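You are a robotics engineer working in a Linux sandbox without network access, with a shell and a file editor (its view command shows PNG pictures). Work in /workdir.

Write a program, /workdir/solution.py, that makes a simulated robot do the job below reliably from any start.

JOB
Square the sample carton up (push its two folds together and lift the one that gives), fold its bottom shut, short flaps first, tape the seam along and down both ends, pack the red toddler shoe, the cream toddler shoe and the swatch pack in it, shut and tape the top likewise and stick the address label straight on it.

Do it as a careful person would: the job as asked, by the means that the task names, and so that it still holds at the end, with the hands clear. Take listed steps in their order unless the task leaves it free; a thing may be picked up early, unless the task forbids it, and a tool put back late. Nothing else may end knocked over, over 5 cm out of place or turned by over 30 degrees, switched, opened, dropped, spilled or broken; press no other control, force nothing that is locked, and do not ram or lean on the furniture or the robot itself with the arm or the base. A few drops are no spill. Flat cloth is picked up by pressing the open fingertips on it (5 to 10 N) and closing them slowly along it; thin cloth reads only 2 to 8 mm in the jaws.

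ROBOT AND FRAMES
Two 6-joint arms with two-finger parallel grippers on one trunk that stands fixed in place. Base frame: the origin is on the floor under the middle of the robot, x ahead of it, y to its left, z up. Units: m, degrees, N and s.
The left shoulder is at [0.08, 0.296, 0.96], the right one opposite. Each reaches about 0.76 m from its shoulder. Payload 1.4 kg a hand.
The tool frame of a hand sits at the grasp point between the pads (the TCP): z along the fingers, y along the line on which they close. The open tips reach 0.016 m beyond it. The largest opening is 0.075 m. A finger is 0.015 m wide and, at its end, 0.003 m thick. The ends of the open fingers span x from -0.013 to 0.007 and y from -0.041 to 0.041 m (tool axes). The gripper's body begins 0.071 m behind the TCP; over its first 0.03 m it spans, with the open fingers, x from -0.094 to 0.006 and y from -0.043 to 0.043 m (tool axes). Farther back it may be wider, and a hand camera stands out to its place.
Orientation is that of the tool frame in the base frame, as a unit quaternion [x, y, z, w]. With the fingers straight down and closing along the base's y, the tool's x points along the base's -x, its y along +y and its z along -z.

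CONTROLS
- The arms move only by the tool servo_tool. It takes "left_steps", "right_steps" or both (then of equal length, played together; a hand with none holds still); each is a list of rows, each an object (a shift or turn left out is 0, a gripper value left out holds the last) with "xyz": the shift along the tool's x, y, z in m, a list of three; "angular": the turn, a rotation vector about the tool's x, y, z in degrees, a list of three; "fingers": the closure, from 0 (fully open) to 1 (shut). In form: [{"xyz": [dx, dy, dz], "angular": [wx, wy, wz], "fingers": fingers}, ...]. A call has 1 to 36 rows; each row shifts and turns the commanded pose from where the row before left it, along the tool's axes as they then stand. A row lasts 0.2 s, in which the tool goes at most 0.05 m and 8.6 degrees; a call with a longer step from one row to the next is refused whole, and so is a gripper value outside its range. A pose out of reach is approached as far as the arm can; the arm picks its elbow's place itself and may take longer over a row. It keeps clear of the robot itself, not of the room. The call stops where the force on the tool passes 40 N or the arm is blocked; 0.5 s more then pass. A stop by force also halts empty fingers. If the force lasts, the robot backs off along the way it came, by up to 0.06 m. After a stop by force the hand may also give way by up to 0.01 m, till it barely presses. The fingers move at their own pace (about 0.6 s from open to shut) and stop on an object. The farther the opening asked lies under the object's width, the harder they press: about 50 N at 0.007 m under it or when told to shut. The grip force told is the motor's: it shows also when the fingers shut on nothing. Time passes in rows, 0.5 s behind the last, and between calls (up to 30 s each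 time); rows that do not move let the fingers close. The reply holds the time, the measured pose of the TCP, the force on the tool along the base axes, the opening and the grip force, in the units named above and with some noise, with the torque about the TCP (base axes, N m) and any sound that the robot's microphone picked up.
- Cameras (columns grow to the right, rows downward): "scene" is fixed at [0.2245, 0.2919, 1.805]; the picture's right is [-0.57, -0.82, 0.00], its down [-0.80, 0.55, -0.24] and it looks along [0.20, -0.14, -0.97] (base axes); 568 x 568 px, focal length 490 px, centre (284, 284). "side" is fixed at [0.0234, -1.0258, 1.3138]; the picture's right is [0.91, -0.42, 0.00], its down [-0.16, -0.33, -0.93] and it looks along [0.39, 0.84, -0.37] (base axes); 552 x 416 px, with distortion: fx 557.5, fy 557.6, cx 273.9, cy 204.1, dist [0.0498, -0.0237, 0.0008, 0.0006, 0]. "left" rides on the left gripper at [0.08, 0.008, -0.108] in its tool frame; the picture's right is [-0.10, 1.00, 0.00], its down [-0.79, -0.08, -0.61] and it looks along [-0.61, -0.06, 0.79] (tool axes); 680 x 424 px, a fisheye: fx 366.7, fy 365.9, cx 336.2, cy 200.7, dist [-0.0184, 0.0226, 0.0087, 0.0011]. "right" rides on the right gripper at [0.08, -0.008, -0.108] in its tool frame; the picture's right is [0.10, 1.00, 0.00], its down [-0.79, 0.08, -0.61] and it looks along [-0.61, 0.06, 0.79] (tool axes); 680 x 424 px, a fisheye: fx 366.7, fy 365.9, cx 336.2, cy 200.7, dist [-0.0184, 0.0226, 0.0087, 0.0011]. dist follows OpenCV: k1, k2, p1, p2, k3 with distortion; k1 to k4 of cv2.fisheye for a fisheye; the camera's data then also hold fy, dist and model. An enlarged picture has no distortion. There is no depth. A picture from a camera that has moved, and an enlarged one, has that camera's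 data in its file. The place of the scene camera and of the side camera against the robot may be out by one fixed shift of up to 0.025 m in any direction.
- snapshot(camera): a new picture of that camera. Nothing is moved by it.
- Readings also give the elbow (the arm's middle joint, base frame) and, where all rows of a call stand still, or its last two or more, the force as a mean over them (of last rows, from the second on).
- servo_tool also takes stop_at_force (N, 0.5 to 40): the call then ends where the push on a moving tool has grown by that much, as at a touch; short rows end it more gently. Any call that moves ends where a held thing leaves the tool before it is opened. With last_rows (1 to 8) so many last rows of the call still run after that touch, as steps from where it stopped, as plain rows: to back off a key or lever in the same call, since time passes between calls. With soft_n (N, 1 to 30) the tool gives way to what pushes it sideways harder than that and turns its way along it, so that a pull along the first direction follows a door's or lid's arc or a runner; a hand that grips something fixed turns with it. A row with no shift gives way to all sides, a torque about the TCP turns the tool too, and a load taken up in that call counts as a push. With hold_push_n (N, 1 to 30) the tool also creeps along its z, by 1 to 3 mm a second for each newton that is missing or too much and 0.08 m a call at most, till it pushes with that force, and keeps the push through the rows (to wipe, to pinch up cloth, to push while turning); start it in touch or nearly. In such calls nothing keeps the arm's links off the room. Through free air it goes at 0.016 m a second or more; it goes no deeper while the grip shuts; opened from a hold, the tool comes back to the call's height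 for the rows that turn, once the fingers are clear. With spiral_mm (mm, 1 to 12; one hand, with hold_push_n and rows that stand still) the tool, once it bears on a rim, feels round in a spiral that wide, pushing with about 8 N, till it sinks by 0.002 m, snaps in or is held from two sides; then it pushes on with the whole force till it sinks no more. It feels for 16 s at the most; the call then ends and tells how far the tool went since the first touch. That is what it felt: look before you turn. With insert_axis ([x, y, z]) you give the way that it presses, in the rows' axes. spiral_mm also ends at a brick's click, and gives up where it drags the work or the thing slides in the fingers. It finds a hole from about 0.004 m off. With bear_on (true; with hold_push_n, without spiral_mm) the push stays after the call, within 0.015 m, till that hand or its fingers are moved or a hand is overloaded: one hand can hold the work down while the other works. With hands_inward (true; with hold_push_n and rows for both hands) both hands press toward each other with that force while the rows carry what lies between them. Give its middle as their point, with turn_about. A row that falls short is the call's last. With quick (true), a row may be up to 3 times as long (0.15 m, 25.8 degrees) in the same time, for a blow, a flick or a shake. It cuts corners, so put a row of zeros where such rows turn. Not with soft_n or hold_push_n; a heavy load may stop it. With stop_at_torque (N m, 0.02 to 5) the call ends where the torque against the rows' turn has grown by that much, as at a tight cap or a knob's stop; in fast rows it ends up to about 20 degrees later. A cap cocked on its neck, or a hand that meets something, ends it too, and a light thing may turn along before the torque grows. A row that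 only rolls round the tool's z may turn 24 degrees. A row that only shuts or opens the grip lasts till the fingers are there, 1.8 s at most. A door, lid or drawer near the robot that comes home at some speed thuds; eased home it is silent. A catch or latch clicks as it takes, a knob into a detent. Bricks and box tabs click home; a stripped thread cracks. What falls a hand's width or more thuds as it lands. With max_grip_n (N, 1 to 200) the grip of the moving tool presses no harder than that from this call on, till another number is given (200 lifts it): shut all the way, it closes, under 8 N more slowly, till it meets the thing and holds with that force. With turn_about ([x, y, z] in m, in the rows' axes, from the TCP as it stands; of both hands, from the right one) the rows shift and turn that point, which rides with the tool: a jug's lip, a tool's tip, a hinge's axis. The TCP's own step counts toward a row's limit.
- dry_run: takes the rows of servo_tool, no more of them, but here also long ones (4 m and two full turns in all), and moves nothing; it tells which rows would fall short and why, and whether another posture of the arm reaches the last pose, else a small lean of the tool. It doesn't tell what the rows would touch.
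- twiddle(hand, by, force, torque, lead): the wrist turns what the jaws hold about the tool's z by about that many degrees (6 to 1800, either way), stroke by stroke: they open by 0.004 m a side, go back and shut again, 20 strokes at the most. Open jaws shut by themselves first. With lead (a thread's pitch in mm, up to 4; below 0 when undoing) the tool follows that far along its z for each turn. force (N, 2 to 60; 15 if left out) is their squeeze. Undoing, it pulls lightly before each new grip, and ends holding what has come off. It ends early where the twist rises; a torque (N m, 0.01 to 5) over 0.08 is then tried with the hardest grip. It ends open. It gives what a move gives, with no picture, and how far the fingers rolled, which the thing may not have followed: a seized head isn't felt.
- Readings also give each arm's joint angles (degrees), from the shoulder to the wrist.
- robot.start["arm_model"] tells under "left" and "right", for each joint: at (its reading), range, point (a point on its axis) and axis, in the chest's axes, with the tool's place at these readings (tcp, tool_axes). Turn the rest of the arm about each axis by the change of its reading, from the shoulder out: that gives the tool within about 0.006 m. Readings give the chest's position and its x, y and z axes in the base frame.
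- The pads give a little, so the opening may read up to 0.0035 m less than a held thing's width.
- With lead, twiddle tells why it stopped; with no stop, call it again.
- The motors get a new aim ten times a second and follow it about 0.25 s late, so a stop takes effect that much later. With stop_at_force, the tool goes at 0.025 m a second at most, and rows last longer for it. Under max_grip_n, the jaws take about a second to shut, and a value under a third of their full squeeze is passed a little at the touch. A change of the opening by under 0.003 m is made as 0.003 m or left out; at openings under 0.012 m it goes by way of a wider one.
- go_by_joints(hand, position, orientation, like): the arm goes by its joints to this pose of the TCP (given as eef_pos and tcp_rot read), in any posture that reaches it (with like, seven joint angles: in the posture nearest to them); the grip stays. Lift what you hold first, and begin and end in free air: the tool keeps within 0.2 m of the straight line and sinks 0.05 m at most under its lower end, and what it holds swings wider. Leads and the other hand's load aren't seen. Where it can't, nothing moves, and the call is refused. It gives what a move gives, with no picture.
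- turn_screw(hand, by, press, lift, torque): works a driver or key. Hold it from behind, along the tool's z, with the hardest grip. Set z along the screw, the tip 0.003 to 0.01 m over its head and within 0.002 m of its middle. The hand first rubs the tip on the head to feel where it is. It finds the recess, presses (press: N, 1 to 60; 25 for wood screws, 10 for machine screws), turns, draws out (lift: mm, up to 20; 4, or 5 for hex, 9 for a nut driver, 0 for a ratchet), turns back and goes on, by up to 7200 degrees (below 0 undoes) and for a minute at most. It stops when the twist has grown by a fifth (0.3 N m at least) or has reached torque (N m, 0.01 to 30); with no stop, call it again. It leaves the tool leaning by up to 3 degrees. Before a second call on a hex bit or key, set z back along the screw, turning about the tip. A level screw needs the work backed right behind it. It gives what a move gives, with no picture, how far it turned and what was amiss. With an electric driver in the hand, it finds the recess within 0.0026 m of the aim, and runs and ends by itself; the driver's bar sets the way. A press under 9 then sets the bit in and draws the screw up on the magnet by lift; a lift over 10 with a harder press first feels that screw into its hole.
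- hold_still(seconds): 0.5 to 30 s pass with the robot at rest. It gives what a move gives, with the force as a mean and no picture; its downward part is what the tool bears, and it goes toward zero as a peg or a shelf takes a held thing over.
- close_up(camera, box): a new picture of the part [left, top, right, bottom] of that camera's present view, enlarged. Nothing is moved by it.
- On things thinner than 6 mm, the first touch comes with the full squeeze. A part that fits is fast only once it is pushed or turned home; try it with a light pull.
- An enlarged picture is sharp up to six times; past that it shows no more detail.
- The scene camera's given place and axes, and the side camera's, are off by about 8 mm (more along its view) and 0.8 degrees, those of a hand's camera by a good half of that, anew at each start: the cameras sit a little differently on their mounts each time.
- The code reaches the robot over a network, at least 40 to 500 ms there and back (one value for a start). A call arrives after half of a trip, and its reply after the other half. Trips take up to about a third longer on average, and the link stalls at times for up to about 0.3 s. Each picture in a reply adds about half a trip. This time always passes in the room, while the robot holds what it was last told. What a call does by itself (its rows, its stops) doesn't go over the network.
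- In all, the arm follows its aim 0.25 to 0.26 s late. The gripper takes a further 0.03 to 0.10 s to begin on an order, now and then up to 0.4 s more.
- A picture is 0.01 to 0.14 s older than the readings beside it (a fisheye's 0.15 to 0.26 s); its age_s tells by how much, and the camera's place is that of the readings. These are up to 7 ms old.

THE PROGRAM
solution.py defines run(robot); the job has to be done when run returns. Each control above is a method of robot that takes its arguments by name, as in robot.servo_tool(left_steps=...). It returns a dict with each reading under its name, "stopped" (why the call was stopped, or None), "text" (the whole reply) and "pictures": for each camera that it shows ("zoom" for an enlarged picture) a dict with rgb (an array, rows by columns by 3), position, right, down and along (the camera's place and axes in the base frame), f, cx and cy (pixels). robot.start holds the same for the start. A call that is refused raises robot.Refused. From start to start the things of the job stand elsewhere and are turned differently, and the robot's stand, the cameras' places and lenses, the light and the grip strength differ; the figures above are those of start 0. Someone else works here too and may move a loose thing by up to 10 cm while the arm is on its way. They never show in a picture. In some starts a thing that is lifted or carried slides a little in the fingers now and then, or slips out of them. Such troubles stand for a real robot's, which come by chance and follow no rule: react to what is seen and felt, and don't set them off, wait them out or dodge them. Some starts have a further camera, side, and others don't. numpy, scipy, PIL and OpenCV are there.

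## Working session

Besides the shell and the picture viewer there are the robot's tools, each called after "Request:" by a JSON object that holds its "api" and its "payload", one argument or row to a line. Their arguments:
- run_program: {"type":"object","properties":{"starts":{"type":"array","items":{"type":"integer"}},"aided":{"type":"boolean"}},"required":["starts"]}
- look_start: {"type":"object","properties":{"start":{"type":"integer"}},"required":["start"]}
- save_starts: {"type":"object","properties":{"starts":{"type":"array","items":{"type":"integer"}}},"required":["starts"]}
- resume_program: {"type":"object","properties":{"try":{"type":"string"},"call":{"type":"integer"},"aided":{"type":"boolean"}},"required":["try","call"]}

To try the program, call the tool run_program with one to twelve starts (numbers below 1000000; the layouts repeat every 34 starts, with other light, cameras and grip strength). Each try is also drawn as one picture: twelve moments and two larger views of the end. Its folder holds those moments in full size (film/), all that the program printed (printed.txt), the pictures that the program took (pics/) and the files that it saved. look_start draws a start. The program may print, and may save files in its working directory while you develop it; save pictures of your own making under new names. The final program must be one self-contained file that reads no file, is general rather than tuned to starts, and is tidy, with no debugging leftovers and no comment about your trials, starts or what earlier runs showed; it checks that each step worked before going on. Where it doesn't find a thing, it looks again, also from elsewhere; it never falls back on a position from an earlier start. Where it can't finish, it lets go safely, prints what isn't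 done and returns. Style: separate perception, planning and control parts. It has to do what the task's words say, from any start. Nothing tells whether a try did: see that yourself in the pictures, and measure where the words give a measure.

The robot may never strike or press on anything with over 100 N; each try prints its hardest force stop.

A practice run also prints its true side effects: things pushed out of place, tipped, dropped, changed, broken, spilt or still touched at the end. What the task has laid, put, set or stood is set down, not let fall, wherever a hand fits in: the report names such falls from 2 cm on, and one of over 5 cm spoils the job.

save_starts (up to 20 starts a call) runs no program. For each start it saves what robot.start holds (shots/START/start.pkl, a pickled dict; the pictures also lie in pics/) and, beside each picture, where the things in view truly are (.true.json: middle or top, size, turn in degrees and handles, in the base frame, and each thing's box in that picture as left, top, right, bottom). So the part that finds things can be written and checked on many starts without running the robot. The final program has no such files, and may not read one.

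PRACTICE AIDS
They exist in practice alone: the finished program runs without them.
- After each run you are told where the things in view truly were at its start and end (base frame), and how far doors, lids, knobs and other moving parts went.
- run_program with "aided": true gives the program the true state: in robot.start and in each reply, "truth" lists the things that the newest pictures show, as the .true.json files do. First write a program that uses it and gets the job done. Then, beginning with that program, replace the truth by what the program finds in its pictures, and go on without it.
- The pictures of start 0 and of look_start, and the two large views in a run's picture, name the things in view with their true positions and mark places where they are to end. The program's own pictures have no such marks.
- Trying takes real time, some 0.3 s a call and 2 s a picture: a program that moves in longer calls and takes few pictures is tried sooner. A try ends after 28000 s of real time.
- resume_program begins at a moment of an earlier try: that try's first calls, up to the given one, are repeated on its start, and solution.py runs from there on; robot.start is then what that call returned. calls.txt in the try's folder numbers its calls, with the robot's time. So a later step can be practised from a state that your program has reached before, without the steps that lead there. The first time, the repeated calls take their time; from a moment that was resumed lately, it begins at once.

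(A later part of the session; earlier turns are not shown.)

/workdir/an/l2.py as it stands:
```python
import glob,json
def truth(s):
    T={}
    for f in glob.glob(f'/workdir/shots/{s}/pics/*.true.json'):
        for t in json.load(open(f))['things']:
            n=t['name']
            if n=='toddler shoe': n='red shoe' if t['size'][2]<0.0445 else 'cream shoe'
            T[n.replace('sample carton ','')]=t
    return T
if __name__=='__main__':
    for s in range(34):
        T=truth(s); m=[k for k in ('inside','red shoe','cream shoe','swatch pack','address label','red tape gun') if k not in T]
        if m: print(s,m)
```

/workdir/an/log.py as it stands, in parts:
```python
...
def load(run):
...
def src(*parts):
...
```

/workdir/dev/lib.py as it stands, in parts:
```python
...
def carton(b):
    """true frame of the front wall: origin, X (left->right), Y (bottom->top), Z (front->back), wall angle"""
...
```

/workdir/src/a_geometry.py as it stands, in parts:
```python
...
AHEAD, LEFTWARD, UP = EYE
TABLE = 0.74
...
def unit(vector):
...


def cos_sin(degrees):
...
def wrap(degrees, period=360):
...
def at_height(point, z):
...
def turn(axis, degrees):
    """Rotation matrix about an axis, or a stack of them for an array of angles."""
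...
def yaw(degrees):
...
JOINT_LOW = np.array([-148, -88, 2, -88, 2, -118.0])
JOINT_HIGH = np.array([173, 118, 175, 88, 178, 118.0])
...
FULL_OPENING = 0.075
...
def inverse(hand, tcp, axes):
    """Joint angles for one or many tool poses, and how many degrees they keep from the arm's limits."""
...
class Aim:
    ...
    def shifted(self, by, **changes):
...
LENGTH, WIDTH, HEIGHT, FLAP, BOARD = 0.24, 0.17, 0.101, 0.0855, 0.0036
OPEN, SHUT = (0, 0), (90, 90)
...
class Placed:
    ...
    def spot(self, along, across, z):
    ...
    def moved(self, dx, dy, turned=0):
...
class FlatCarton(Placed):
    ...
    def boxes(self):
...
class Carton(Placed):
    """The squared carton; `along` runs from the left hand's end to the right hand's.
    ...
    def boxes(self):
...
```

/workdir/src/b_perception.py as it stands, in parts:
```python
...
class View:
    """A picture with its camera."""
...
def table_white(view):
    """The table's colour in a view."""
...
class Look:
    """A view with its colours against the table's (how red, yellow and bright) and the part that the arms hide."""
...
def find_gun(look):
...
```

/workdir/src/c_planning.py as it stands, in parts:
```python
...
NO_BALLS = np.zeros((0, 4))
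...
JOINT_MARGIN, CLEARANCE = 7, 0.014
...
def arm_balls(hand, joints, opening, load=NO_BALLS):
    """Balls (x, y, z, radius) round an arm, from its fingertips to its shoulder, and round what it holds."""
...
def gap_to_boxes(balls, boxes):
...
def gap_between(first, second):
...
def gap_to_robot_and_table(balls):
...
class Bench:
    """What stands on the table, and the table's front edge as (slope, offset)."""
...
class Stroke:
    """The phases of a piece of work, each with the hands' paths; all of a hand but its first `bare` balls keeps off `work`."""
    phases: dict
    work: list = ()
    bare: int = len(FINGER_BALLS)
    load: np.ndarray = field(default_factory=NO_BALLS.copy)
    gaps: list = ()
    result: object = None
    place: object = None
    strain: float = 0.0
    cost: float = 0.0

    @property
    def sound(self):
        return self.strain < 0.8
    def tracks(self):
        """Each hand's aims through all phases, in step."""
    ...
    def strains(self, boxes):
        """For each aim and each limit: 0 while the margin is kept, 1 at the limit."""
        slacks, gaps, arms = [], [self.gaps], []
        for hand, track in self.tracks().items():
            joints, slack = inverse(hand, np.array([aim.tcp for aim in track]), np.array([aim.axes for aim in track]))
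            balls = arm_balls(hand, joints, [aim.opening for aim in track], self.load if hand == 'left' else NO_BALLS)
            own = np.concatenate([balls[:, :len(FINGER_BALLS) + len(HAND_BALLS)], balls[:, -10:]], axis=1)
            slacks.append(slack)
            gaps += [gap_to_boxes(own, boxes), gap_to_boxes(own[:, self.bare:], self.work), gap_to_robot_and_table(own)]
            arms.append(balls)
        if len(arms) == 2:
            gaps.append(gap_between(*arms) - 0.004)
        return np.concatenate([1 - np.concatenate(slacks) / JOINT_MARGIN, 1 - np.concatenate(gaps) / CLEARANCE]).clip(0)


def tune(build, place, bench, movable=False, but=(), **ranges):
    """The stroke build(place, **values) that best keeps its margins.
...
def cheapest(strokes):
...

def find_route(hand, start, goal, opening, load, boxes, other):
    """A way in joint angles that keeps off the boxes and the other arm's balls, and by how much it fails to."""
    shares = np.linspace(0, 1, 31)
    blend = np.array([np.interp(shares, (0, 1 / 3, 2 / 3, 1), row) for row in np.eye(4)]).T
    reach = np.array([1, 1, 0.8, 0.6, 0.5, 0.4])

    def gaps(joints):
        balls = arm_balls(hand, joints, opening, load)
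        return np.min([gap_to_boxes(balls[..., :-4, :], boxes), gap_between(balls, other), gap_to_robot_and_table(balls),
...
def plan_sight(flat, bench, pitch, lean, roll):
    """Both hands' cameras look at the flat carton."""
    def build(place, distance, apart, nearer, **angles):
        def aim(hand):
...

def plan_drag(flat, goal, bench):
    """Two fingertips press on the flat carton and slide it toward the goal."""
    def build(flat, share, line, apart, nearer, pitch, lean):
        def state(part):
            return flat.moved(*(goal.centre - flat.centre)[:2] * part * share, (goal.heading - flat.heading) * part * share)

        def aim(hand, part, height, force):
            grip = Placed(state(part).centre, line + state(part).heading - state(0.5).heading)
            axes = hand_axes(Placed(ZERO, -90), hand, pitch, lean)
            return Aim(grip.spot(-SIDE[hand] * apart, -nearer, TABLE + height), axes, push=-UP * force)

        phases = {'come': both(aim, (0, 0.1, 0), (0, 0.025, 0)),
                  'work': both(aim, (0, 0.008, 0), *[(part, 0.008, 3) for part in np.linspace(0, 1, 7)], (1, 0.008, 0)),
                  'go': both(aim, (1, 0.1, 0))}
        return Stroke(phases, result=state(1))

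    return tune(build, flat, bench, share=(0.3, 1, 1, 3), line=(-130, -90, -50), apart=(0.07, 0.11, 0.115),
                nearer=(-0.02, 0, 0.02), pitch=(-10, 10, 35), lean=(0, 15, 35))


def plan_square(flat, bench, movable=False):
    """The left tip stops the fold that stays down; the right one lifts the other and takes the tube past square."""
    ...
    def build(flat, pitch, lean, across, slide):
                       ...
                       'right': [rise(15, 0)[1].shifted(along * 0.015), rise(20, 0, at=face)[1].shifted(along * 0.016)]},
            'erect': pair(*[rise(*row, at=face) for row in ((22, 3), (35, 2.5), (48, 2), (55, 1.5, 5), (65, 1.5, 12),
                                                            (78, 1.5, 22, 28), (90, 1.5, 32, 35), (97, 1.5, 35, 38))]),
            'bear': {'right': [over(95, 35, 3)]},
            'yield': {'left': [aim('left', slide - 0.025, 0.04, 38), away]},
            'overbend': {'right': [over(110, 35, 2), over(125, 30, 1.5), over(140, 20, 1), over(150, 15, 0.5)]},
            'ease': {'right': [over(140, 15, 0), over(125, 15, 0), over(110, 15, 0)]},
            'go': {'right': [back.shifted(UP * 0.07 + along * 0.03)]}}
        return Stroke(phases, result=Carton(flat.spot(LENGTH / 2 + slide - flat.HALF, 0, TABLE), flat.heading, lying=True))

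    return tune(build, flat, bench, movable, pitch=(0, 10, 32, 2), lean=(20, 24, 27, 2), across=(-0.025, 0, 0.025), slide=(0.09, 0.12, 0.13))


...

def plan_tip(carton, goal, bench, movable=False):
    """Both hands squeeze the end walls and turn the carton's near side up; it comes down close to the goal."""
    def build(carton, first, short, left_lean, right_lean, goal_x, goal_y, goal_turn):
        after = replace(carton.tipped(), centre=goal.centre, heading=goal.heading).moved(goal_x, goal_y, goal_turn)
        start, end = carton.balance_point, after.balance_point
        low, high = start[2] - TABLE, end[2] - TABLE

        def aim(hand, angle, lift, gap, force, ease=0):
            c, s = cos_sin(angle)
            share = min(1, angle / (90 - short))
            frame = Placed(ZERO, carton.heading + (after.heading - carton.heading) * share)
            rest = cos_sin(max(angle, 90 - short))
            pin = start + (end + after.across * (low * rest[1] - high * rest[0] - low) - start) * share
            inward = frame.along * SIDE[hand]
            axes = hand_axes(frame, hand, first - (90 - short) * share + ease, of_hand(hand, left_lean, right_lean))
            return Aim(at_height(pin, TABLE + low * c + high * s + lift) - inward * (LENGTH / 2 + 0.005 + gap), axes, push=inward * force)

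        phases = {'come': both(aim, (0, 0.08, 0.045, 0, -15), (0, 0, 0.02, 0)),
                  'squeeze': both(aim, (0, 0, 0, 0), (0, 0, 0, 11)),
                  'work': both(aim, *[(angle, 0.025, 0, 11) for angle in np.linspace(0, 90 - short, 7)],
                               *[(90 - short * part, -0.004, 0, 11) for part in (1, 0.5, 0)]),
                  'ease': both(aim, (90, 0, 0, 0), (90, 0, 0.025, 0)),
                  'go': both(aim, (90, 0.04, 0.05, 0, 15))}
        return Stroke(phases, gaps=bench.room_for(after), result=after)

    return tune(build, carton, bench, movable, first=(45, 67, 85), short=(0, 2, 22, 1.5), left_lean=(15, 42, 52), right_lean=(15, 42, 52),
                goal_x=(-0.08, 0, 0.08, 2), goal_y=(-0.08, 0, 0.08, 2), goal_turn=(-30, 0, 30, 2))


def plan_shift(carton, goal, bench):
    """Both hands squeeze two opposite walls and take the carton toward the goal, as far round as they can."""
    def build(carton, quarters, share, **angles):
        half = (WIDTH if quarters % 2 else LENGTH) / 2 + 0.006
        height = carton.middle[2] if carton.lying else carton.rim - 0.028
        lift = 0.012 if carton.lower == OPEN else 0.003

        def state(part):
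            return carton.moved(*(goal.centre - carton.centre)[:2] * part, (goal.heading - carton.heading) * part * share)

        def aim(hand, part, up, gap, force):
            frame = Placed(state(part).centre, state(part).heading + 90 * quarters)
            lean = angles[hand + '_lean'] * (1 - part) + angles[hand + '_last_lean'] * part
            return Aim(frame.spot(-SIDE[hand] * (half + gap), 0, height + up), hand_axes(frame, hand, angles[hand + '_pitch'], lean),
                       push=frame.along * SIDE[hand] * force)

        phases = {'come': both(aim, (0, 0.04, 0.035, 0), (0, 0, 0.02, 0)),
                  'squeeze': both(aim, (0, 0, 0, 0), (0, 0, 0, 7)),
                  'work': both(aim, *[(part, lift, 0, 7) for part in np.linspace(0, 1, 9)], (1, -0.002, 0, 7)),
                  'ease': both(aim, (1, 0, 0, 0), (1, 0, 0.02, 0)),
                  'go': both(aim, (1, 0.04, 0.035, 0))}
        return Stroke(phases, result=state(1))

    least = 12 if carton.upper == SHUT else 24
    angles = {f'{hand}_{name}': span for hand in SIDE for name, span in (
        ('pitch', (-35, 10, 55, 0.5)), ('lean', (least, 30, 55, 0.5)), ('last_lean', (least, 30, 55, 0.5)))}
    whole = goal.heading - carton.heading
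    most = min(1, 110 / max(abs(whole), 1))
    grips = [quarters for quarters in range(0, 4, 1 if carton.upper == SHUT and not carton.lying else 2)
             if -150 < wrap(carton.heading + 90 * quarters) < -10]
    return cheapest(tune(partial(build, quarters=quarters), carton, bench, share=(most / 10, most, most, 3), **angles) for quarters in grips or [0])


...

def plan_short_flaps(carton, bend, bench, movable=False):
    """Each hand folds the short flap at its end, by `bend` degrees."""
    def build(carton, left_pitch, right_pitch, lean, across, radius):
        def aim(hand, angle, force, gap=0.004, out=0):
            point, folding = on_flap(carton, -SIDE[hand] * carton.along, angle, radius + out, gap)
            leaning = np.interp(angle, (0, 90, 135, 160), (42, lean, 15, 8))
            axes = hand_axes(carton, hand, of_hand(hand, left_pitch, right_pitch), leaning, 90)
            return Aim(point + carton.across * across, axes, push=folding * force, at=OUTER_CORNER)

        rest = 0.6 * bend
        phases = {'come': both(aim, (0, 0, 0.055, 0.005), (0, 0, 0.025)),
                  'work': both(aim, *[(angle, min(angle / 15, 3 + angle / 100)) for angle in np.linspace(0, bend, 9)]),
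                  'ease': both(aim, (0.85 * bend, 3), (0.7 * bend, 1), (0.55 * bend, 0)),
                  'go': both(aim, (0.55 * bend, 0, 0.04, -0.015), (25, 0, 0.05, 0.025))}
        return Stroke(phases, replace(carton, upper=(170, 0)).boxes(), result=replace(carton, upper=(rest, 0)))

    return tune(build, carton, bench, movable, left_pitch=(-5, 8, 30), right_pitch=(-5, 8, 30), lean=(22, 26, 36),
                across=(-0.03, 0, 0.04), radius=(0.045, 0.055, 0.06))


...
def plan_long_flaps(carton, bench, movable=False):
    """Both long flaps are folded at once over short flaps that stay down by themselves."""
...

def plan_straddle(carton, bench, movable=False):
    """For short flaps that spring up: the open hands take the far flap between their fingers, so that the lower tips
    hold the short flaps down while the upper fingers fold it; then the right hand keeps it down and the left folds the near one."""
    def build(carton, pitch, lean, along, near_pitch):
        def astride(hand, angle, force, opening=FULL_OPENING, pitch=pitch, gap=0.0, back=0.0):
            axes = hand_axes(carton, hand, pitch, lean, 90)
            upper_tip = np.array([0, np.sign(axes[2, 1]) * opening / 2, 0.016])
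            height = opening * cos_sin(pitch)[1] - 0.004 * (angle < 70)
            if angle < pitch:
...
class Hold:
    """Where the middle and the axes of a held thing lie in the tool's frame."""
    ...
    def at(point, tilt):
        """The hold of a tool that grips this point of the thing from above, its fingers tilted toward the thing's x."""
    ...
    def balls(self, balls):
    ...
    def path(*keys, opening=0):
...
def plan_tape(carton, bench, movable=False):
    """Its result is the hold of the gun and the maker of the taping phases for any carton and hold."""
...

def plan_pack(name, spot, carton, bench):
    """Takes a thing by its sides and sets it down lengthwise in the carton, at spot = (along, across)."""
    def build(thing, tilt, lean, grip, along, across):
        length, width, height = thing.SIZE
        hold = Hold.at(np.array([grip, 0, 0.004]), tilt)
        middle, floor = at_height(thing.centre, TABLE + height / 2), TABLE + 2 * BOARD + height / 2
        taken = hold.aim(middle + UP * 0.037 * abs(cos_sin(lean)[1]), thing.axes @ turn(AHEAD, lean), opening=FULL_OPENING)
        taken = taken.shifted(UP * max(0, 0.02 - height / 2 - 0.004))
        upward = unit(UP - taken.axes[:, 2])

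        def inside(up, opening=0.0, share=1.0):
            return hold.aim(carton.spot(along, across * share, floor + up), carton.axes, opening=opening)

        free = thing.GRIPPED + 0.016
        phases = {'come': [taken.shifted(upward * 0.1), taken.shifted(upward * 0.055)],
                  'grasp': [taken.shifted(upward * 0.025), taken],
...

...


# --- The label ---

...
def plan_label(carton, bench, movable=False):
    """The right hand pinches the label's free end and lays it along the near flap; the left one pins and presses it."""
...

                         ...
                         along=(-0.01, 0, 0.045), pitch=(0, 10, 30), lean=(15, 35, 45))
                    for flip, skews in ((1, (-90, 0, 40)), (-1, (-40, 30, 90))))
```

```bash
cd /workdir/an && cat > mklay.py <<'EOF'
from log import *
from l2 import truth
import json
globals().update({k:v for k,v in src('a','b').__dict__.items() if k[0]!='_'})
out={}
for s in range(34):
    T=truth(s); v=View(pickle.load(open(f'../shots/{s}/start.pkl','rb'))['pictures']['scene']); lk=Look(v,table_white(v))
    d={k:(T[k]['centre'],T[k]['yaw']) for k in ('red shoe','cream shoe','swatch pack','address label','red tape gun') if k in T}
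    if 'red tape gun' not in d:
        g=find_gun(lk); d['red tape gun']=g and (list(map(float,g.centre)),float(g.heading))
    t=T['inside']; R=yaw(t['yaw']); d['flat']=(list(np.array(t['top'])+R[:,1]*.0445+R[:,0]*.085),t['yaw'])
    xs=np.arange(.12,.5,.003); pts=[]
    for y in np.arange(-.55,.6,.02):
        b=lk.at((lk.bright>.7)&(np.abs(lk.red)+np.abs(lk.yellow)<.1),[(x,y,TABLE) for x in xs])>.5
        pts+=[(y,xs[i]) for i in range(2,len(xs)-8) if b[i:i+8].all() and not b[i-2:i].any()]
    pts=np.array(pts); best=max(((np.abs(pts[:,1]-m*pts[:,0]-o)<.004).sum(),m,o) for m in np.arange(-.2,.2,.01) for o in np.arange(.15,.4,.003))
    d['edge']=[float(best[1]),float(best[2])]; out[s]=d
    f=lambda k:d[k] and '%.2f %5.2f %4d'%(*d[k][0][:2],d[k][1])
    print('%2d'%s,'edge %5.2f %.2f (%d)'%(*best[1:],best[0]),'|',' | '.join(str(f(k)) for k in ('flat','red tape gun','address label','red shoe','cream shoe','swatch pack')))
json.dump(out,open('layouts.json','w'))
EOF
python3 mklay.py
```

```text
 0 edge -0.11 0.29 (30) | 0.51 -0.01  -84 | 0.49  0.26   16 | 0.50 -0.32  -84 | 0.40  0.37    8 | 0.40  0.51   98 | 0.49  0.47 -108
 1 edge  0.10 0.23 (22) | 0.43 -0.20 -112 | 0.43  0.11    4 | 0.27 -0.50  -83 | 0.37  0.26   -2 | 0.34  0.36  159 | 0.55  0.31 -155
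 2 edge  0.04 0.29 (28) | 0.45 -0.16  -89 | 0.51  0.14    8 | 0.41 -0.44 -103 | 0.45  0.27   -1 | 0.41  0.41  123 | 0.65  0.28 -148
 3 edge  0.06 0.22 (29) | 0.41 -0.09 -179 | 0.42  0.13    7 | 0.34 -0.45  -93 | 0.34  0.25   -1 | 0.40  0.39  -99 | 0.49  0.27  -94
 4 edge  0.04 0.35 (46) | 0.52 -0.06  -83 | 0.59  0.19    3 | 0.59 -0.35 -106 | 0.53  0.36 -160 | 0.54  0.51  174 | 0.67  0.37 -167
 5 edge  0.03 0.29 (40) | 0.48 -0.13  -91 | 0.50  0.15    9 | 0.44 -0.43  -91 | 0.40  0.42    2 | 0.38  0.32   11 | 0.58  0.35   60
 6 edge -0.02 0.19 (17) | 0.33 -0.11  -90 | 0.41  0.15    9 | 0.42 -0.44  -57 | 0.43  0.28   -4 | 0.47  0.44  127 | 0.31  0.47 -150
 7 edge -0.08 0.30 (30) | 0.46 -0.03  -84 | 0.51  0.23   15 | 0.59 -0.40  -77 | 0.40  0.51 -162 | 0.42  0.39 -142 | 0.62  0.43  -39
 8 edge  0.01 0.20 (47) | 0.38 -0.04  -91 | 0.42  0.23   10 | 0.34 -0.35  -91 | 0.32  0.35    1 | 0.54  0.47  -95 | 0.45  0.46 -164
 9 edge  0.05 0.26 (48) | 0.44 -0.13 -111 | 0.49  0.14    7 | 0.35 -0.45  -98 | 0.39  0.26   -6 | 0.56  0.30  -11 | 0.37  0.37 -173
10 edge  0.10 0.18 (27) | 0.34 -0.16  -97 | 0.41  0.11    4 | 0.28 -0.44  -93 | 0.32  0.30  175 | 0.48  0.31   55 | 0.62  0.23   16
11 edge  0.03 0.29 (45) | 0.46 -0.11  -99 | 0.47  0.16   14 | 0.50 -0.41 -115 | 0.38  0.33   -4 | 0.40  0.45  105 | 0.60  0.44  135
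12 edge -0.05 0.23 (48) | 0.42 -0.10  -79 | 0.43  0.18   13 | 0.51 -0.41  -92 | 0.43  0.33    5 | 0.31  0.41  174 | 0.66  0.31   22
13 edge -0.03 0.24 (31) | 0.35 -0.03  -89 | 0.42  0.23   12 | 0.53 -0.34 -114 | 0.31  0.38    2 | 0.29  0.52  -63 | 0.49  0.48  136
14 edge  0.11 0.29 (41) | 0.46 -0.11  -97 | 0.51  0.16    3 | 0.39 -0.41  -97 | 0.44  0.29   -5 | 0.57  0.35  166 | 0.43  0.47   52
15 edge  0.07 0.20 (26) | 0.38 -0.11  -79 | 0.45  0.15    7 | 0.43 -0.40 -118 | 0.65  0.37    7 | 0.30  0.41   74 | 0.40  0.34   37
16 edge -0.01 0.23 (47) | 0.43 -0.13  -88 | 0.43  0.16   11 | 0.44 -0.43  -95 | 0.35  0.29    3 | 0.28  0.42   75 | 0.55  0.35  -28
17 edge  0.03 0.28 (32) | 0.41 -0.11  -86 | 0.50  0.18    7 | 0.39 -0.40  -88 | 0.49  0.31   -1 | 0.45  0.43   82 | 0.62  0.40  119
18 edge  0.06 0.27 (55) | 0.47 -0.14  -94 | 0.50  0.14    6 | 0.41 -0.44  -94 | 0.42  0.26   -2 | 0.51  0.39  136 | 0.64  0.30  -94
19 edge  0.03 0.24 (39) | 0.44 -0.04 -116 | 0.48  0.21    5 | 0.39 -0.41  -66 | 0.41  0.35    2 | 0.43  0.48 -149 | 0.58  0.45   51
20 edge  0.12 0.29 (50) | 0.52 -0.15  -85 | 0.52  0.12    9 | 0.34 -0.42 -115 | 0.52  0.39    7 | 0.48  0.29  -10 | 0.63  0.28  -14
21 edge -0.09 0.26 (42) | 0.42 -0.03 -103 | 0.44  0.26   19 | 0.54 -0.29 -110 | 0.37  0.40   19 | 0.38  0.57 -112 | 0.52  0.48   26
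22 edge  0.08 0.20 (49) | 0.37 -0.17  -97 | 0.47  0.14   -2 | 0.42 -0.45 -122 | 0.33  0.42  -54 | 0.52  0.45  161 | 0.54  0.32 -171
23 edge  0.00 0.29 (51) | 0.46 -0.12  -90 | 0.47  0.15   10 | 0.43 -0.42  -90 | 0.39  0.27    2 | 0.36  0.42  -87 | 0.52  0.39 -117
24 edge -0.11 0.30 (43) | 0.51 -0.02  -83 | 0.49  0.27   11 | 0.52 -0.33  -83 | 0.40  0.36    9 | 0.34  0.50  -35 | 0.51  0.42  116
25 edge  0.08 0.26 (44) | 0.48 -0.21  -79 | 0.50  0.09   -7 | 0.49 -0.48  -76 | 0.40  0.22    5 | 0.37  0.37   76 | 0.57  0.24  -36
26 edge  0.12 0.18 (36) | 0.37 -0.14 -109 | 0.41  0.14    3 | 0.40 -0.45 -100 | 0.34  0.26   -6 | 0.38  0.35  152 | 0.58  0.32 -162
27 edge -0.05 0.23 (50) | 0.46 -0.03  -80 | 0.45  0.24   13 | 0.48 -0.32  -87 | 0.36  0.35    5 | 0.31  0.50   77 | 0.59  0.42 -163
28 edge -0.08 0.24 (56) | 0.51 -0.01  -84 | 0.44  0.26   16 | 0.35 -0.32  -72 | 0.36  0.42 -171 | 0.41  0.54 -136 | 0.57  0.50  -94
29 edge -0.07 0.21 (46) | 0.44 -0.13  -77 | 0.42  0.17   12 | 0.47 -0.40  -74 | 0.29  0.32   15 | 0.34  0.43  160 | 0.48  0.40  -76
30 edge -0.01 0.26 (45) | 0.44 -0.14 -100 | 0.49  0.20    6 | 0.35 -0.44 -104 | 0.35  0.47   89 | 0.61  0.46 -174 | 0.65  0.34   78
31 edge  0.03 0.26 (48) | 0.44 -0.13 -101 | 0.49  0.16    9 | 0.49 -0.45  -73 | 0.41  0.33   -8 | 0.68  0.41 -156 | 0.45  0.51   17
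32 edge -0.09 0.26 (27) | 0.46 -0.09  -66 | 0.46  0.19   15 | 0.49 -0.44  -47 | 0.46  0.35   17 | 0.31  0.36  -65 | 0.42  0.45   -6
33 edge  0.08 0.25 (34) | 0.45 -0.12  -95 | 0.48  0.16    5 | 0.38 -0.42  -95 | 0.41  0.28   -3 | 0.39  0.43    3 | 0.65  0.36  126
```

```bash
cd /workdir/an && cat > pl.py <<'EOF'
import os; os.environ['OMP_NUM_THREADS']=os.environ['OPENBLAS_NUM_THREADS']='1'
from log import *
import json,time
M=src('a','b','c'); globals().update({k:v for k,v in M.__dict__.items() if k[0]!='_'})
LAY=json.load(open('/workdir/an/layouts.json'))
def layout(s):
    d=LAY[str(s)]; P=lambda C,k,o=0:C(np.array(d[k][0]),d[k][1]+o)
    return P(FlatCarton,'flat'),Bench(tuple(d['edge']),{'gun':P(Gun,'red tape gun'),'label':P(Label,'address label',-90),'red shoe':P(Shoe,'red shoe'),'cream shoe':P(Shoe,'cream shoe'),'swatch pack':P(Swatch,'swatch pack')})
_tune=M.tune
def tune2(build,place,bench,movable=False,but=(),**r):
    last={}
    def b2(p,**v): last.update(v); return build(p,**v)
    s=_tune(b2,place,bench,movable,but,**r); s.values={k:round(float(v),3 if abs(v)<1.01 else 0) for k,v in last.items()}; s.values.update(getattr(build,'keywords',{})); s.bench=bench; s.but=but; return s
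M.tune=tune2
def explain(s,lim=.6):
    names=[n for n,p in s.phases.items() for i in range(max(len(x) for x in p.values()))]; out=[]; arms=[]
    def add(tag,v):
        if v.max()>lim: out.append('%s@%s %.1f'%(tag,names[v.argmax()],v.max()))
    for h,t in s.tracks().items():
        q,sl=inverse(h,np.array([a.tcp for a in t]),np.array([a.axes for a in t])); b=arm_balls(h,q,[a.opening for a in t]); i=sl.argmin()
        m=np.minimum(q[i]-JOINT_LOW,JOINT_HIGH-q[i]); add(h[0]+':'+('q%d=%d'%(m.argmin()+1,q[i][m.argmin()]) if m.min()<=sl[i]+1e-6 else 'reach'),1-sl/JOINT_MARGIN)
        for n,th in s.bench.things.items():
            if n not in s.but: add(h[0]+':'+n,1-gap_to_boxes(b,th.boxes())/CLEARANCE)
        add(h[0]+':back',1-gap_to_boxes(b,s.bench.boxes()[:1])/CLEARANCE); add(h[0]+':work',1-gap_to_boxes(b[:,s.bare:],s.work)/CLEARANCE); add(h[0]+':rt',1-gap_to_robot_and_table(b)/CLEARANCE)
        arms.append(arm_balls(h,q,[a.opening for a in t],s.load if h=='left' else NO_BALLS))
    if len(arms)==2: add('arms',1-(gap_between(*arms)-.004)/CLEARANCE)
    out+=['gap%d %.1f'%(i,1-g/CLEARANCE) for i,g in enumerate(s.gaps) if 1-g/CLEARANCE>lim]
    return ' '.join(out)
def pl(p): return '(%.2f %.2f %d)'%(*p.centre[:2],p.heading)
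def show(s,v=False): return '%.1f %s %s'%(s.strain,explain(s),s.values if v else '')
def pmap(f,L):
    import multiprocessing as mp
    with mp.Pool(2) as p:
        for r in p.imap(f,L): print(r,flush=True)
EOF
cat > q1.py <<'EOF'
from pl import *
flat,bench=layout(5)
def T(tag,f):
    t=time.time(); s=f(); print(tag,'%.1fs'%(time.time()-t),pl(s.place),show(s,1)); return s
for a in ((0,12,0),(-5,5,45),(5,30,90),(25,10,90),(25,30,0)): T('sight',lambda:plan_sight(flat,bench,*a))
s=T('square',lambda:plan_square(flat,bench)); c=s.result
st=T('tape',lambda:plan_tape(Carton(np.array([.42,-.09,0]),-80,SHUT),bench,True)).place
c=T('tip',lambda:plan_tip(c,st,bench)).result
T('short',lambda:plan_short_flaps(c,150,bench)); T('long',lambda:plan_long_flaps(c,bench)); c=replace(c,upper=SHUT)
g=c.moved(0,0,180)
for i in range(3): c=T('shift',lambda:plan_shift(c,g,bench)).result
c=replace(c,heading=c.heading-180)
c=T('tip',lambda:plan_tip(c,st,bench)).result;c=T('tip',lambda:plan_tip(c,st,bench)).result
for n,sp in (('swatch pack',(.068,0)),('red shoe',(-.04,.03)),('cream shoe',(-.04,-.03))): T(n,lambda:plan_pack(n,sp,c,bench))
T('short',lambda:plan_short_flaps(c,108,bench)); T('straddle',lambda:plan_straddle(c,bench)); c=replace(c,upper=SHUT)
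T('tape',lambda:plan_tape(c,bench)); T('label',lambda:plan_label(c,bench))
EOF
python3 q1.py
```

```text
sight 0.1s (0.48 -0.13 -90) 0.0  {'distance': 0.321, 'apart': 0.043, 'nearer': 0.008, 'left_pitch': 1.0, 'left_lean': 13.0, 'left_roll': 0.029, 'right_pitch': 0.0, 'right_lean': 12.0, 'right_roll': 0.0}
sight 0.1s (0.48 -0.13 -90) 0.0  {'distance': 0.325, 'apart': 0.053, 'nearer': 0.026, 'left_pitch': 0.434, 'left_lean': 10.0, 'left_roll': 45.0, 'right_pitch': -6.0, 'right_lean': 5.0, 'right_roll': 45.0}
sight 0.0s (0.48 -0.13 -90) 0.0  {'distance': 0.32, 'apart': 0.04, 'nearer': 0.0, 'left_pitch': 5.0, 'left_lean': 30.0, 'left_roll': 90.0, 'right_pitch': 5.0, 'right_lean': 30.0, 'right_roll': 90.0}
sight 0.0s (0.48 -0.13 -90) 0.0  {'distance': 0.32, 'apart': 0.04, 'nearer': 0.0, 'left_pitch': 25.0, 'left_lean': 10.0, 'left_roll': 90.0, 'right_pitch': 25.0, 'right_lean': 10.0, 'right_roll': 90.0}
sight 0.0s (0.48 -0.13 -90) 0.0  {'distance': 0.32, 'apart': 0.04, 'nearer': -0.0, 'left_pitch': 25.0, 'left_lean': 30.0, 'left_roll': -0.002, 'right_pitch': 25.0, 'right_lean': 30.0, 'right_roll': -0.002}
square 0.6s (0.48 -0.13 -91) 1.1 l:gun@regrip 1.1 {'pitch': 13.0, 'lean': 22.0, 'across': 0.006, 'slide': 0.12}
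tape 0.7s (0.41 -0.11 -92) 0.1  {'tilt': 21.0, 'top_angle': 66.0, 'leg_angle': 68.0, 'lean': 39.0, 'along': 0.083}
tip 0.3s (0.48 -0.16 -91) 0.0  {'first': 69.0, 'short': 3.0, 'left_lean': 32.0, 'right_lean': 38.0, 'goal_x': -0.005, 'goal_y': 0.003, 'goal_turn': -2.0}
short 0.2s (0.40 -0.11 -94) 0.1  {'left_pitch': 8.0, 'right_pitch': 8.0, 'lean': 27.0, 'across': -0.0, 'radius': 0.052}
long 0.1s (0.40 -0.11 -94) 0.0  {'left_pitch': 31.0, 'right_pitch': 12.0, 'left_lean': 43.0, 'right_lean': 43.0, 'along': 0.01}
shift 0.4s (0.40 -0.11 -94) 0.2  {'share': 0.347, 'left_pitch': 0.44, 'left_lean': 30.0, 'left_last_lean': 33.0, 'right_pitch': 38.0, 'right_lean': 31.0, 'right_last_lean': 16.0, 'quarters': 0}
shift 0.6s (0.40 -0.11 -31) 0.1  {'share': 0.767, 'left_pitch': 20.0, 'left_lean': 29.0, 'left_last_lean': 29.0, 'right_pitch': 35.0, 'right_lean': 30.0, 'right_last_lean': 19.0, 'quarters': 3}
shift 0.5s (0.40 -0.11 58) 0.0  {'share': 0.995, 'left_pitch': 21.0, 'left_lean': 29.0, 'left_last_lean': 30.0, 'right_pitch': 10.0, 'right_lean': 30.0, 'right_last_lean': 30.0, 'quarters': 2}
tip 0.0s (0.40 -0.11 -94) 0.0  {'first': 67.0, 'short': 2.0, 'left_lean': 42.0, 'right_lean': 42.0, 'goal_x': 0.0, 'goal_y': 0.0, 'goal_turn': 0.0}
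tip 0.1s (0.41 -0.11 -92) 0.0  {'first': 68.0, 'short': 2.0, 'left_lean': 42.0, 'right_lean': 40.0, 'goal_x': 0.0, 'goal_y': 0.003, 'goal_turn': 0.779}
swatch pack 0.2s (0.58 0.35 60) 1.5 l:reach@over 0.7 l:gun@grasp 1.5 {'tilt': 44.0, 'lean': 6.0, 'grip': 0.015, 'along': 0.054, 'across': -0.004}
red shoe 0.2s (0.40 0.42 2) 1.4 l:reach@over 0.7 l:work@set 1.4 {'tilt': 28.0, 'lean': 0.0, 'grip': -0.009, 'along': -0.044, 'across': 0.027}
cream shoe 0.2s (0.38 0.32 11) 0.7 l:work@lower 0.7 {'tilt': 28.0, 'lean': 0.0, 'grip': 0.01, 'along': -0.022, 'across': -0.033}
short 0.0s (0.41 -0.11 -91) 0.0  {'left_pitch': 8.0, 'right_pitch': 8.0, 'lean': 26.0, 'across': 0.0, 'radius': 0.055}
straddle 0.0s (0.41 -0.11 -91) 0.0  {'pitch': 41.0, 'lean': 34.0, 'along': 0.062, 'near_pitch': 28.0}
tape 0.2s (0.41 -0.11 -91) 1.7 l:q4=-93@leg 1.7 {'tilt': 31.0, 'top_angle': 67.0, 'leg_angle': 62.0, 'lean': 38.0, 'along': 0.085}
label 1.2s (0.41 -0.11 -91) 0.1  {'skew': 11.0, 'dip': 18.0, 'last_dip': 35.0, 'along': -0.005, 'pitch': 10.0, 'lean': 35.0, 'flip': 1}
```

```bash
cd /workdir && python3 - <<'EOF'
p='src/c_planning.py'; s=open(p).read()
a=s.index('def plan_pack'); b=s.index('# --- The label')
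s=s[:a]+'''def plan_pack(carton, bench, name, spot, movable=False):
    """Takes a thing by its sides and sets it down lengthwise in the carton, at spot = (along, across)."""
    def build(carton, thing, tilt, lean, grip, level):
        length, _, height = thing.SIZE
        hold = Hold.at(np.array([grip, 0, max(0.004, 0.021 - height / 2)]), tilt)
        middle = at_height(thing.centre, TABLE + height / 2 + 0.03 * abs(cos_sin(lean)[1]))
        taken = hold.aim(middle, thing.axes @ turn(AHEAD, lean), opening=FULL_OPENING)
        upward = unit(UP - taken.axes[:, 2])

        def inside(up, opening=0.0):
            along = np.interp(up, (0.008, 0.03, 0.125, 0.155), (spot[0], spot[0] - 0.004, spot[0] - 0.004, spot[0] - 0.035))
            across = spot[1] * np.interp(up, (0.06, 0.12), (1, 0.3))
            axes = carton.axes @ turn(LEFTWARD, np.interp(up, (0.125, 0.2), (0, -level)))
            return hold.aim(carton.spot(along, across, TABLE + 2 * BOARD + height / 2 + up), axes, opening=opening)

        clear = 0.205 + length / 2 * cos_sin(level)[1]
        phases = {'come': [taken.shifted(upward * 0.1), taken.shifted(upward * 0.06)],
                  'grasp': [taken.shifted(upward * 0.025), taken],
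                  'lift': [taken.shifted(UP * 0.02, opening=0), taken.shifted(upward * 0.1, opening=0)],
                  'over': [inside(clear)],
                  'lower': [inside(up) for up in (0.155, 0.125, 0.095, 0.06, 0.03, 0.008)],
                  'set': [inside(0)],
                  'go': [inside(up, thing.GRIPPED + 0.014) for up in (0.005, 0.03, 0.06, 0.125, 0.155, 0.2)]}
        load = hold.balls([(x, 0, 0, height / 2 + 0.008) for x in np.linspace(-1, 1, 4) * (length / 2 - 0.015)])
        return Stroke({phase: {'left': path} for phase, path in phases.items()}, carton.boxes(), load=load, result=hold, snug=0.006)

    return cheapest(tune(partial(build, thing=bench.things[name].moved(0, 0, flip)), carton, bench, movable, [name], tilt=(5, 20, 45),
                         lean=(-35, 0, 35, 4), grip=(-0.024, 0, 0.02), level=(0, 0, 25)) for flip in (0, 180))


'''+s[b:]
s=s.replace('''    """The phases of a piece of work, each with the hands' paths; all of a hand but its first `bare` balls keeps off `work`."""''','''    """The phases of a piece of work, each with the hands' paths.

    All of a hand but its first `bare` balls keeps off the boxes of the `work`, with a margin that is smaller by `snug`.
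    """''').replace("    load: np.ndarray = field(default_factory=NO_BALLS.copy)\n","    snug: float = 0.0\n    load: np.ndarray = field(default_factory=NO_BALLS.copy)\n").replace("self.work), gap_to","self.work) + self.snug, gap_to")
s=s.replace("def plan_tip(carton, goal, bench, movable=False)","def plan_tip(carton, bench, goal, movable=False)").replace("def plan_shift(carton, goal, bench)","def plan_shift(carton, bench, goal)").replace("def plan_drag(flat, goal, bench)","def plan_drag(flat, bench, goal)").replace("def plan_short_flaps(carton, bend, bench,","def plan_short_flaps(carton, bench, bend,")
s=s.replace("1 if carton.upper == SHUT and not carton.lying else 2","2 if carton.lying else 1")
open(p,'w').write(s)
EOF
cat > an/q2.py <<'EOF'
from pl import *
def one(n):
    flat,bench=layout(n); out=[]; t0=time.time()
    def move(c,g,f):
        for i in range(5):
            if abs(g.heading-c.heading)<4 and np.linalg.norm((g.centre-c.centre)[:2])<.008: break
            s=f(c,bench,g); c=s.result
            if not s.sound: out.append('  [mv %s]'%show(s))
        if i>1 and i!=3: out.append('x%d'%i)
        return replace(c,heading=wrap(c.heading+80,180)-80) if f is plan_shift else c
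    def prep(tag,f,c,*a):
        s=f(c,bench,*a)
        if not s.sound:
            m=f(c,bench,*a,movable=True)
            if m.strain<s.strain-.15:
                out.append('%s %.1f>%s'%(tag,s.strain,pl(m.place))); s=f(move(c,m.place,plan_drag if tag=='sq' else plan_shift),bench,*a)
        if not s.sound: out.append('!%s %s'%(tag,show(s)))
        return s
    c=prep('sq',plan_square,flat).result
    st=plan_tape(Carton(np.array([.40,bench.things['gun'].centre[1]-.25,0]),-85,SHUT),bench,True).place
    c=prep('tip0',plan_tip,c,st).result
    c=prep('sh',plan_short_flaps,c,150).result; c=prep('lo',plan_long_flaps,c).result; c=replace(prep('tape0',plan_tape,c).place,upper=SHUT)
    c=move(c,c.moved(0,0,180),plan_shift)
    c=prep('tip1',plan_tip,c,st).result;c=prep('tip2',plan_tip,c,st).result
    for k,sp in (('swatch pack',(.081,0)),('red shoe',(.041,.034)),('cream shoe',(.041,-.031))):
        c=prep(k[:3],plan_pack,c,k,sp).place; del bench.things[k]
        if k[0]=='s': c=move(c,c.moved(0,0,180),plan_shift)
    c=prep('sh',plan_short_flaps,c,108).result; c=prep('str',plan_straddle,c).result; c=replace(prep('tape1',plan_tape,c).place,upper=SHUT)
    c=move(c,c.moved(0,0,180),plan_shift); prep('lab',plan_label,c)
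    return '%2d %2ds '%(n,time.time()-t0)+' | '.join(out)
pmap(one,[int(a) for a in sys.argv[1:]] or range(34))
EOF
cd an && python3 q2.py 0 1 2 3 4 5 6 7 8 9 10 11
```

```text
 0 12s tape1 2.2>(0.55 -0.10 -96) |   [mv 0.9 l:reach@come 0.9 ] | lab 3.4>(0.51 -0.06 -101)
 1 14s swa 1.0>(0.34 -0.11 -93) |   [mv 8.2 l:q6=168@work 8.2 l:rt@ease 5.1 r:reach@go 7.9 arms@go 1.9 ] | tape1 2.5>(0.44 -0.21 -109) | lab 3.2>(0.40 -0.17 -109)
 2 17s sq 1.2>(0.46 -0.15 -79) | tip0 1.0>(0.44 -0.18 -88) | swa 1.6>(0.38 -0.08 -92) | tape1 2.4>(0.47 -0.15 -108) | lab 1.3>(0.44 -0.13 -109)
 3 18s sq 25.2>(0.44 -0.05 -129) | !sq 3.0 l:reach@yield 0.7 l:gun@erect 3.0 r:q4=93@overbend 1.8  | tape0 0.9>(0.37 -0.15 -96) | tape1 1.7>(0.45 -0.19 -108) | lab 2.9>(0.42 -0.15 -105) | !lab 0.9 r:rt@come 0.9 
 4 13s sq 1.5>(0.50 -0.05 -66) | swa 0.9>(0.45 -0.02 -92) | tape1 1.8>(0.52 -0.07 -101)
 5 17s sq 1.1>(0.48 -0.13 -93) | !sq 1.1 l:gun@regrip 1.1  | swa 1.4>(0.38 -0.08 -91) | tape1 2.4>(0.47 -0.15 -107) | lab 1.3>(0.45 -0.11 -113)
 6 17s sq 1.1>(0.31 -0.14 -97) | tip0 1.3>(0.31 -0.20 -93) | tape1 2.0>(0.49 -0.20 -96) | lab 5.3>(0.44 -0.15 -92)
 7 15s sq 1.9>(0.46 -0.07 -90) | tape1 1.9>(0.51 -0.15 -100) | lab 3.5>(0.47 -0.11 -97)
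 8 15s tape1 2.1>(0.50 -0.16 -98) |   [mv 1.0 l:back@come 1.0 ] | lab 3.2>(0.46 -0.12 -102) | !lab 2.7 r:rt@come 2.7 
 9 16s sq 1.1>(0.40 -0.15 -116) | tape1 1.7>(0.46 -0.19 -106) | lab 3.3>(0.43 -0.15 -110) | !lab 0.9 r:rt@come 0.9 
10 16s sq 2.1>(0.33 -0.15 -96) | !sq 1.3 l:gun@regrip 0.9 r:label@touch 1.3  |   [mv 10.7 l:q6=-179@work 9.8 l:rt@ease 3.4 r:reach@go 10.7 r:label@work 0.8 arms@go 2.7 ] | tape1 1.7>(0.45 -0.22 -105) | lab 4.4>(0.41 -0.17 -106) | !lab 4.0 r:rt@come 4.0 
11 16s sq 1.3>(0.44 -0.11 -90) | tape1 1.8>(0.48 -0.19 -102) | lab 4.2>(0.44 -0.13 -114)
```

```bash
cd /workdir && python3 - <<'EOF'
p='src/c_planning.py'; s=open(p).read()
s=s.replace('''    whole = goal.heading - carton.heading
    most = min(1, 110 / max(abs(whole), 1))
    grips = [quarters for quarters in range(0, 4, 2 if carton.lying else 1)
             if -150 < wrap(carton.heading + 90 * quarters) < -10]
    return cheapest(tune(partial(build, quarters=quarters), carton, bench, share=(most / 10, most, most, 3), **angles) for quarters in grips or [0])
''','''    whole, strokes = goal.heading - carton.heading, []
    for quarters in range(0, 4, 2 if carton.lying else 1):
        line = wrap(carton.heading + 90 * quarters + 75) - 75
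        if abs(line + 75) < (90 if carton.lying else 62):
            most = np.clip(line + whole, min(line, -135), max(line, -20)) - line
            stroke = tune(partial(build, quarters=quarters, most=most), carton, bench, share=(0, 1, 1, 3), **angles)
            strokes.append(replace(stroke, cost=stroke.cost + abs(goal.heading - stroke.result.heading) / 15))
    return cheapest(strokes)
''').replace("def build(carton, quarters, share, **angles)","def build(carton, quarters, most, share, **angles)").replace("[:2] * part, (goal.heading - carton.heading) * part * share)","[:2] * part, most * part * share)")
s=s.replace('''        return Stroke(phases, result=Carton(flat.spot(LENGTH / 2 + slide - flat.HALF, 0, TABLE), flat.heading, lying=True))

    return tune(build, flat, bench, movable, pitch=(0, 10, 32, 2), lean=(20, 24, 27, 2), across=(-0.025, 0, 0.025), slide=(0.09, 0.12, 0.13))
''','''        landing = np.array([(*path[2].point, 0.012) for path in phases['come'].values()])[:, None]
        return Stroke(phases, bench.things['gun'].boxes(), bare=0, snug=0.014, gaps=gap_to_boxes(landing, bench.boxes()),
                      result=Carton(flat.spot(LENGTH / 2 + slide - flat.HALF, 0, TABLE), flat.heading, lying=True))

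    return tune(build, flat, bench, movable, ['gun'], pitch=(0, 10, 32, 2), lean=(21, 24, 27, 2), across=(-0.025, 0, 0.025),
                slide=(0.09, 0.12, 0.13))
''')
s=s.replace("for flip, skews in ((1, (-90, 0, 40)), (-1, (-40, 30, 90))))","for flip, skews in ((1, (-90, 0, 40)), (1, (-100, -70, -30)), (-1, (-40, 60, 100))))")
s=s.replace('''def find_route(''','''def best_place(plan, carton, bench):
    """Where the carton should stand for a plan, with the stroke that goes with it."""
    return cheapest(plan(carton.moved(0, 0, wrap(heading - carton.heading)), bench, movable=True)
                    for heading in (np.clip(carton.heading, -100, -80), -115, -62))


def find_route(''')
open(p,'w').write(s)
p='an/q2.py'; s=open(p).read()
s=s.replace("m=f(c,bench,*a,movable=True)","m=best_place(lambda c,b,movable:f(c,b,*a,movable=movable),c,bench)").replace("        return s\n","        if tag=='lab': out.append('sk %d %d'%(s.values['flip'],s.values['skew']))\n        return s\n")
open(p,'w').write(s)
p='an/pl.py'; s=open(p).read()
s=s.replace("1-gap_to_boxes(b[:,s.bare:],s.work)/CLEARANCE","1-(gap_to_boxes(b[:,s.bare:],s.work)+s.snug)/CLEARANCE").replace("M.tune=tune2\n","M.tune=tune2\n_rep=M.replace\ndef rep2(o,**k):\n    n=_rep(o,**k)\n    if hasattr(o,'values'): n.values,n.bench,n.but=o.values,o.bench,o.but\n    return n\nM.replace=rep2\n")
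open(p,'w').write(s)
EOF
cd an && timeout 570 python3 q2.py
```

```text
 0 13s tape1 2.2>(0.49 -0.09 -106) | sk 1 15
 1 15s swa 1.0>(0.34 -0.11 -93) | tape1 2.5>(0.40 -0.18 -118) | sk 1 12
 2 32s sq 1.2>(0.47 -0.14 -82) | swa 1.6>(0.38 -0.08 -92) | tape1 2.4>(0.47 -0.15 -108) | lab 1.3>(0.44 -0.12 -118) | sk 1 22
 3 27s sq 25.2>(0.40 -0.14 -114) | tape1 1.7>(0.43 -0.20 -111) | lab 2.3>(0.41 -0.17 -98) | !lab 0.9 r:rt@come 0.9  | sk 1 -2
 4 18s sq 1.2>(0.46 -0.10 -101) | swa 0.9>(0.45 -0.02 -92) | tape1 1.8>(0.52 -0.07 -101) | sk 1 3
 5 26s swa 1.4>(0.38 -0.08 -91) | tape1 2.4>(0.47 -0.15 -107) | lab 1.3>(0.44 -0.12 -110) | sk 1 13
 6 28s sq 1.1>(0.33 -0.12 -96) | tape1 2.0>(0.49 -0.20 -96) | lab 5.3>(0.44 -0.15 -92) | sk 1 0
 7 15s sq 1.7>(0.46 -0.06 -84) | tape1 1.9>(0.47 -0.13 -109) | sk 1 0
 8 26s tape1 2.1>(0.45 -0.14 -109) | lab 2.7>(0.47 -0.11 -71) | !lab 1.1 r:q4=88@peel 1.1  | sk 1 -73
 9 24s tape1 1.7>(0.46 -0.19 -106) | lab 3.3>(0.48 -0.12 -57) | sk 1 -82
10 29s sq 2.1>(0.38 -0.15 -118) | !sq 0.9 r:label@touch 0.6 gap0 0.9  | tip0 3.0>(0.34 -0.19 -95) | tape1 1.7>(0.43 -0.20 -112) | lab 3.9>(0.43 -0.11 -57) | !lab 0.9 r:q4=87@peel 0.9  | sk 1 -99
11 24s sq 1.2>(0.45 -0.12 -58) | tape1 1.7>(0.44 -0.17 -112) | lab 1.2>(0.42 -0.15 -98) | sk 1 7
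12 24s tape1 2.0>(0.49 -0.17 -103) | lab 3.4>(0.45 -0.13 -99) | sk 1 11
13 28s sq 1.6>(0.36 -0.05 -92) | tape1 2.0>(0.52 -0.13 -99) | lab 2.9>(0.54 -0.06 -80) | sk 1 -9
14 27s tape1 1.7>(0.45 -0.16 -111) | lab 0.9>(0.43 -0.14 -105) | sk 1 17
15 28s sq 1.2>(0.39 -0.11 -63) | tape1 1.7>(0.47 -0.18 -106) | lab 3.0>(0.44 -0.14 -97) | !lab 0.9 r:q3=174@come 0.9 r:rt@come 0.6  | sk 1 -8
16 27s sq 0.8>(0.44 -0.12 -81) | tape1 1.8>(0.49 -0.19 -101) | lab 4.4>(0.45 -0.14 -105) | sk 1 16
17 16s sq 1.5>(0.45 -0.09 -94) | tape1 1.7>(0.45 -0.15 -111) | sk 1 10
18 26s tape1 1.7>(0.44 -0.20 -110) | lab 2.4>(0.41 -0.16 -111) | sk 1 15
19 26s sq 1.2>(0.42 -0.06 -97) | tape1 1.8>(0.49 -0.15 -105) | lab 2.1>(0.46 -0.12 -98) | sk 1 -13
20 23s tape1 1.6>(0.43 -0.19 -111) | lab 2.6>(0.48 -0.12 -84) | !lab 1.7 r:q4=92@peel 1.7 r:work@come 1.6  | sk 1 -76
21 14s tape1 2.2>(0.45 -0.11 -112) | sk 1 6
22 25s tape1 1.7>(0.46 -0.19 -106) | lab 3.6>(0.43 -0.15 -97) | !lab 0.9 r:q3=174@come 0.9  | sk 1 -13
23 29s tape1 1.8>(0.44 -0.17 -111) | lab 1.0>(0.43 -0.15 -103) | sk 1 13
24 15s tape1 2.3>(0.49 -0.09 -107) | sk 1 12
25 28s sq 2.6>(0.43 -0.18 -102) | tape1 1.6>(0.42 -0.20 -112) | lab 2.2>(0.40 -0.17 -98) | sk 1 0
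26 30s tape1 1.8>(0.44 -0.19 -111) |   [mv 0.9 r:back@go 0.9 ] | x4 | lab 2.1>(0.41 -0.15 -111) | sk 1 18
27 16s sq 1.3>(0.42 -0.04 -58) | tape1 2.1>(0.41 -0.10 -119) | sk 1 16
28 23s tape1 2.3>(0.49 -0.11 -104) | lab 2.4>(0.48 -0.10 -62) | !lab 1.0 r:q4=88@peel 1.0  | sk 1 -90
29 17s sq 2.6>(0.41 -0.10 -74) | red 1.4>(0.37 -0.07 -60) | sh 2.3>(0.37 -0.07 -80) | tape1 5.0>(0.42 -0.13 -116) | x2 | sk 1 0
30 27s swa 1.3>(0.40 -0.07 -62) | sh 2.2>(0.40 -0.07 -80) | tape1 4.3>(0.50 -0.15 -102) | lab 2.7>(0.48 -0.11 -62) | !lab 0.8 r:q4=86@peel 0.8  | sk 1 -74
31 26s tape1 1.7>(0.48 -0.17 -105) | lab 2.8>(0.44 -0.14 -97) | sk 1 0
32 14s tape1 1.8>(0.45 -0.15 -110) | sk 1 0
33 25s tape1 1.7>(0.48 -0.18 -104) | lab 3.5>(0.44 -0.14 -104) | sk 1 12
```

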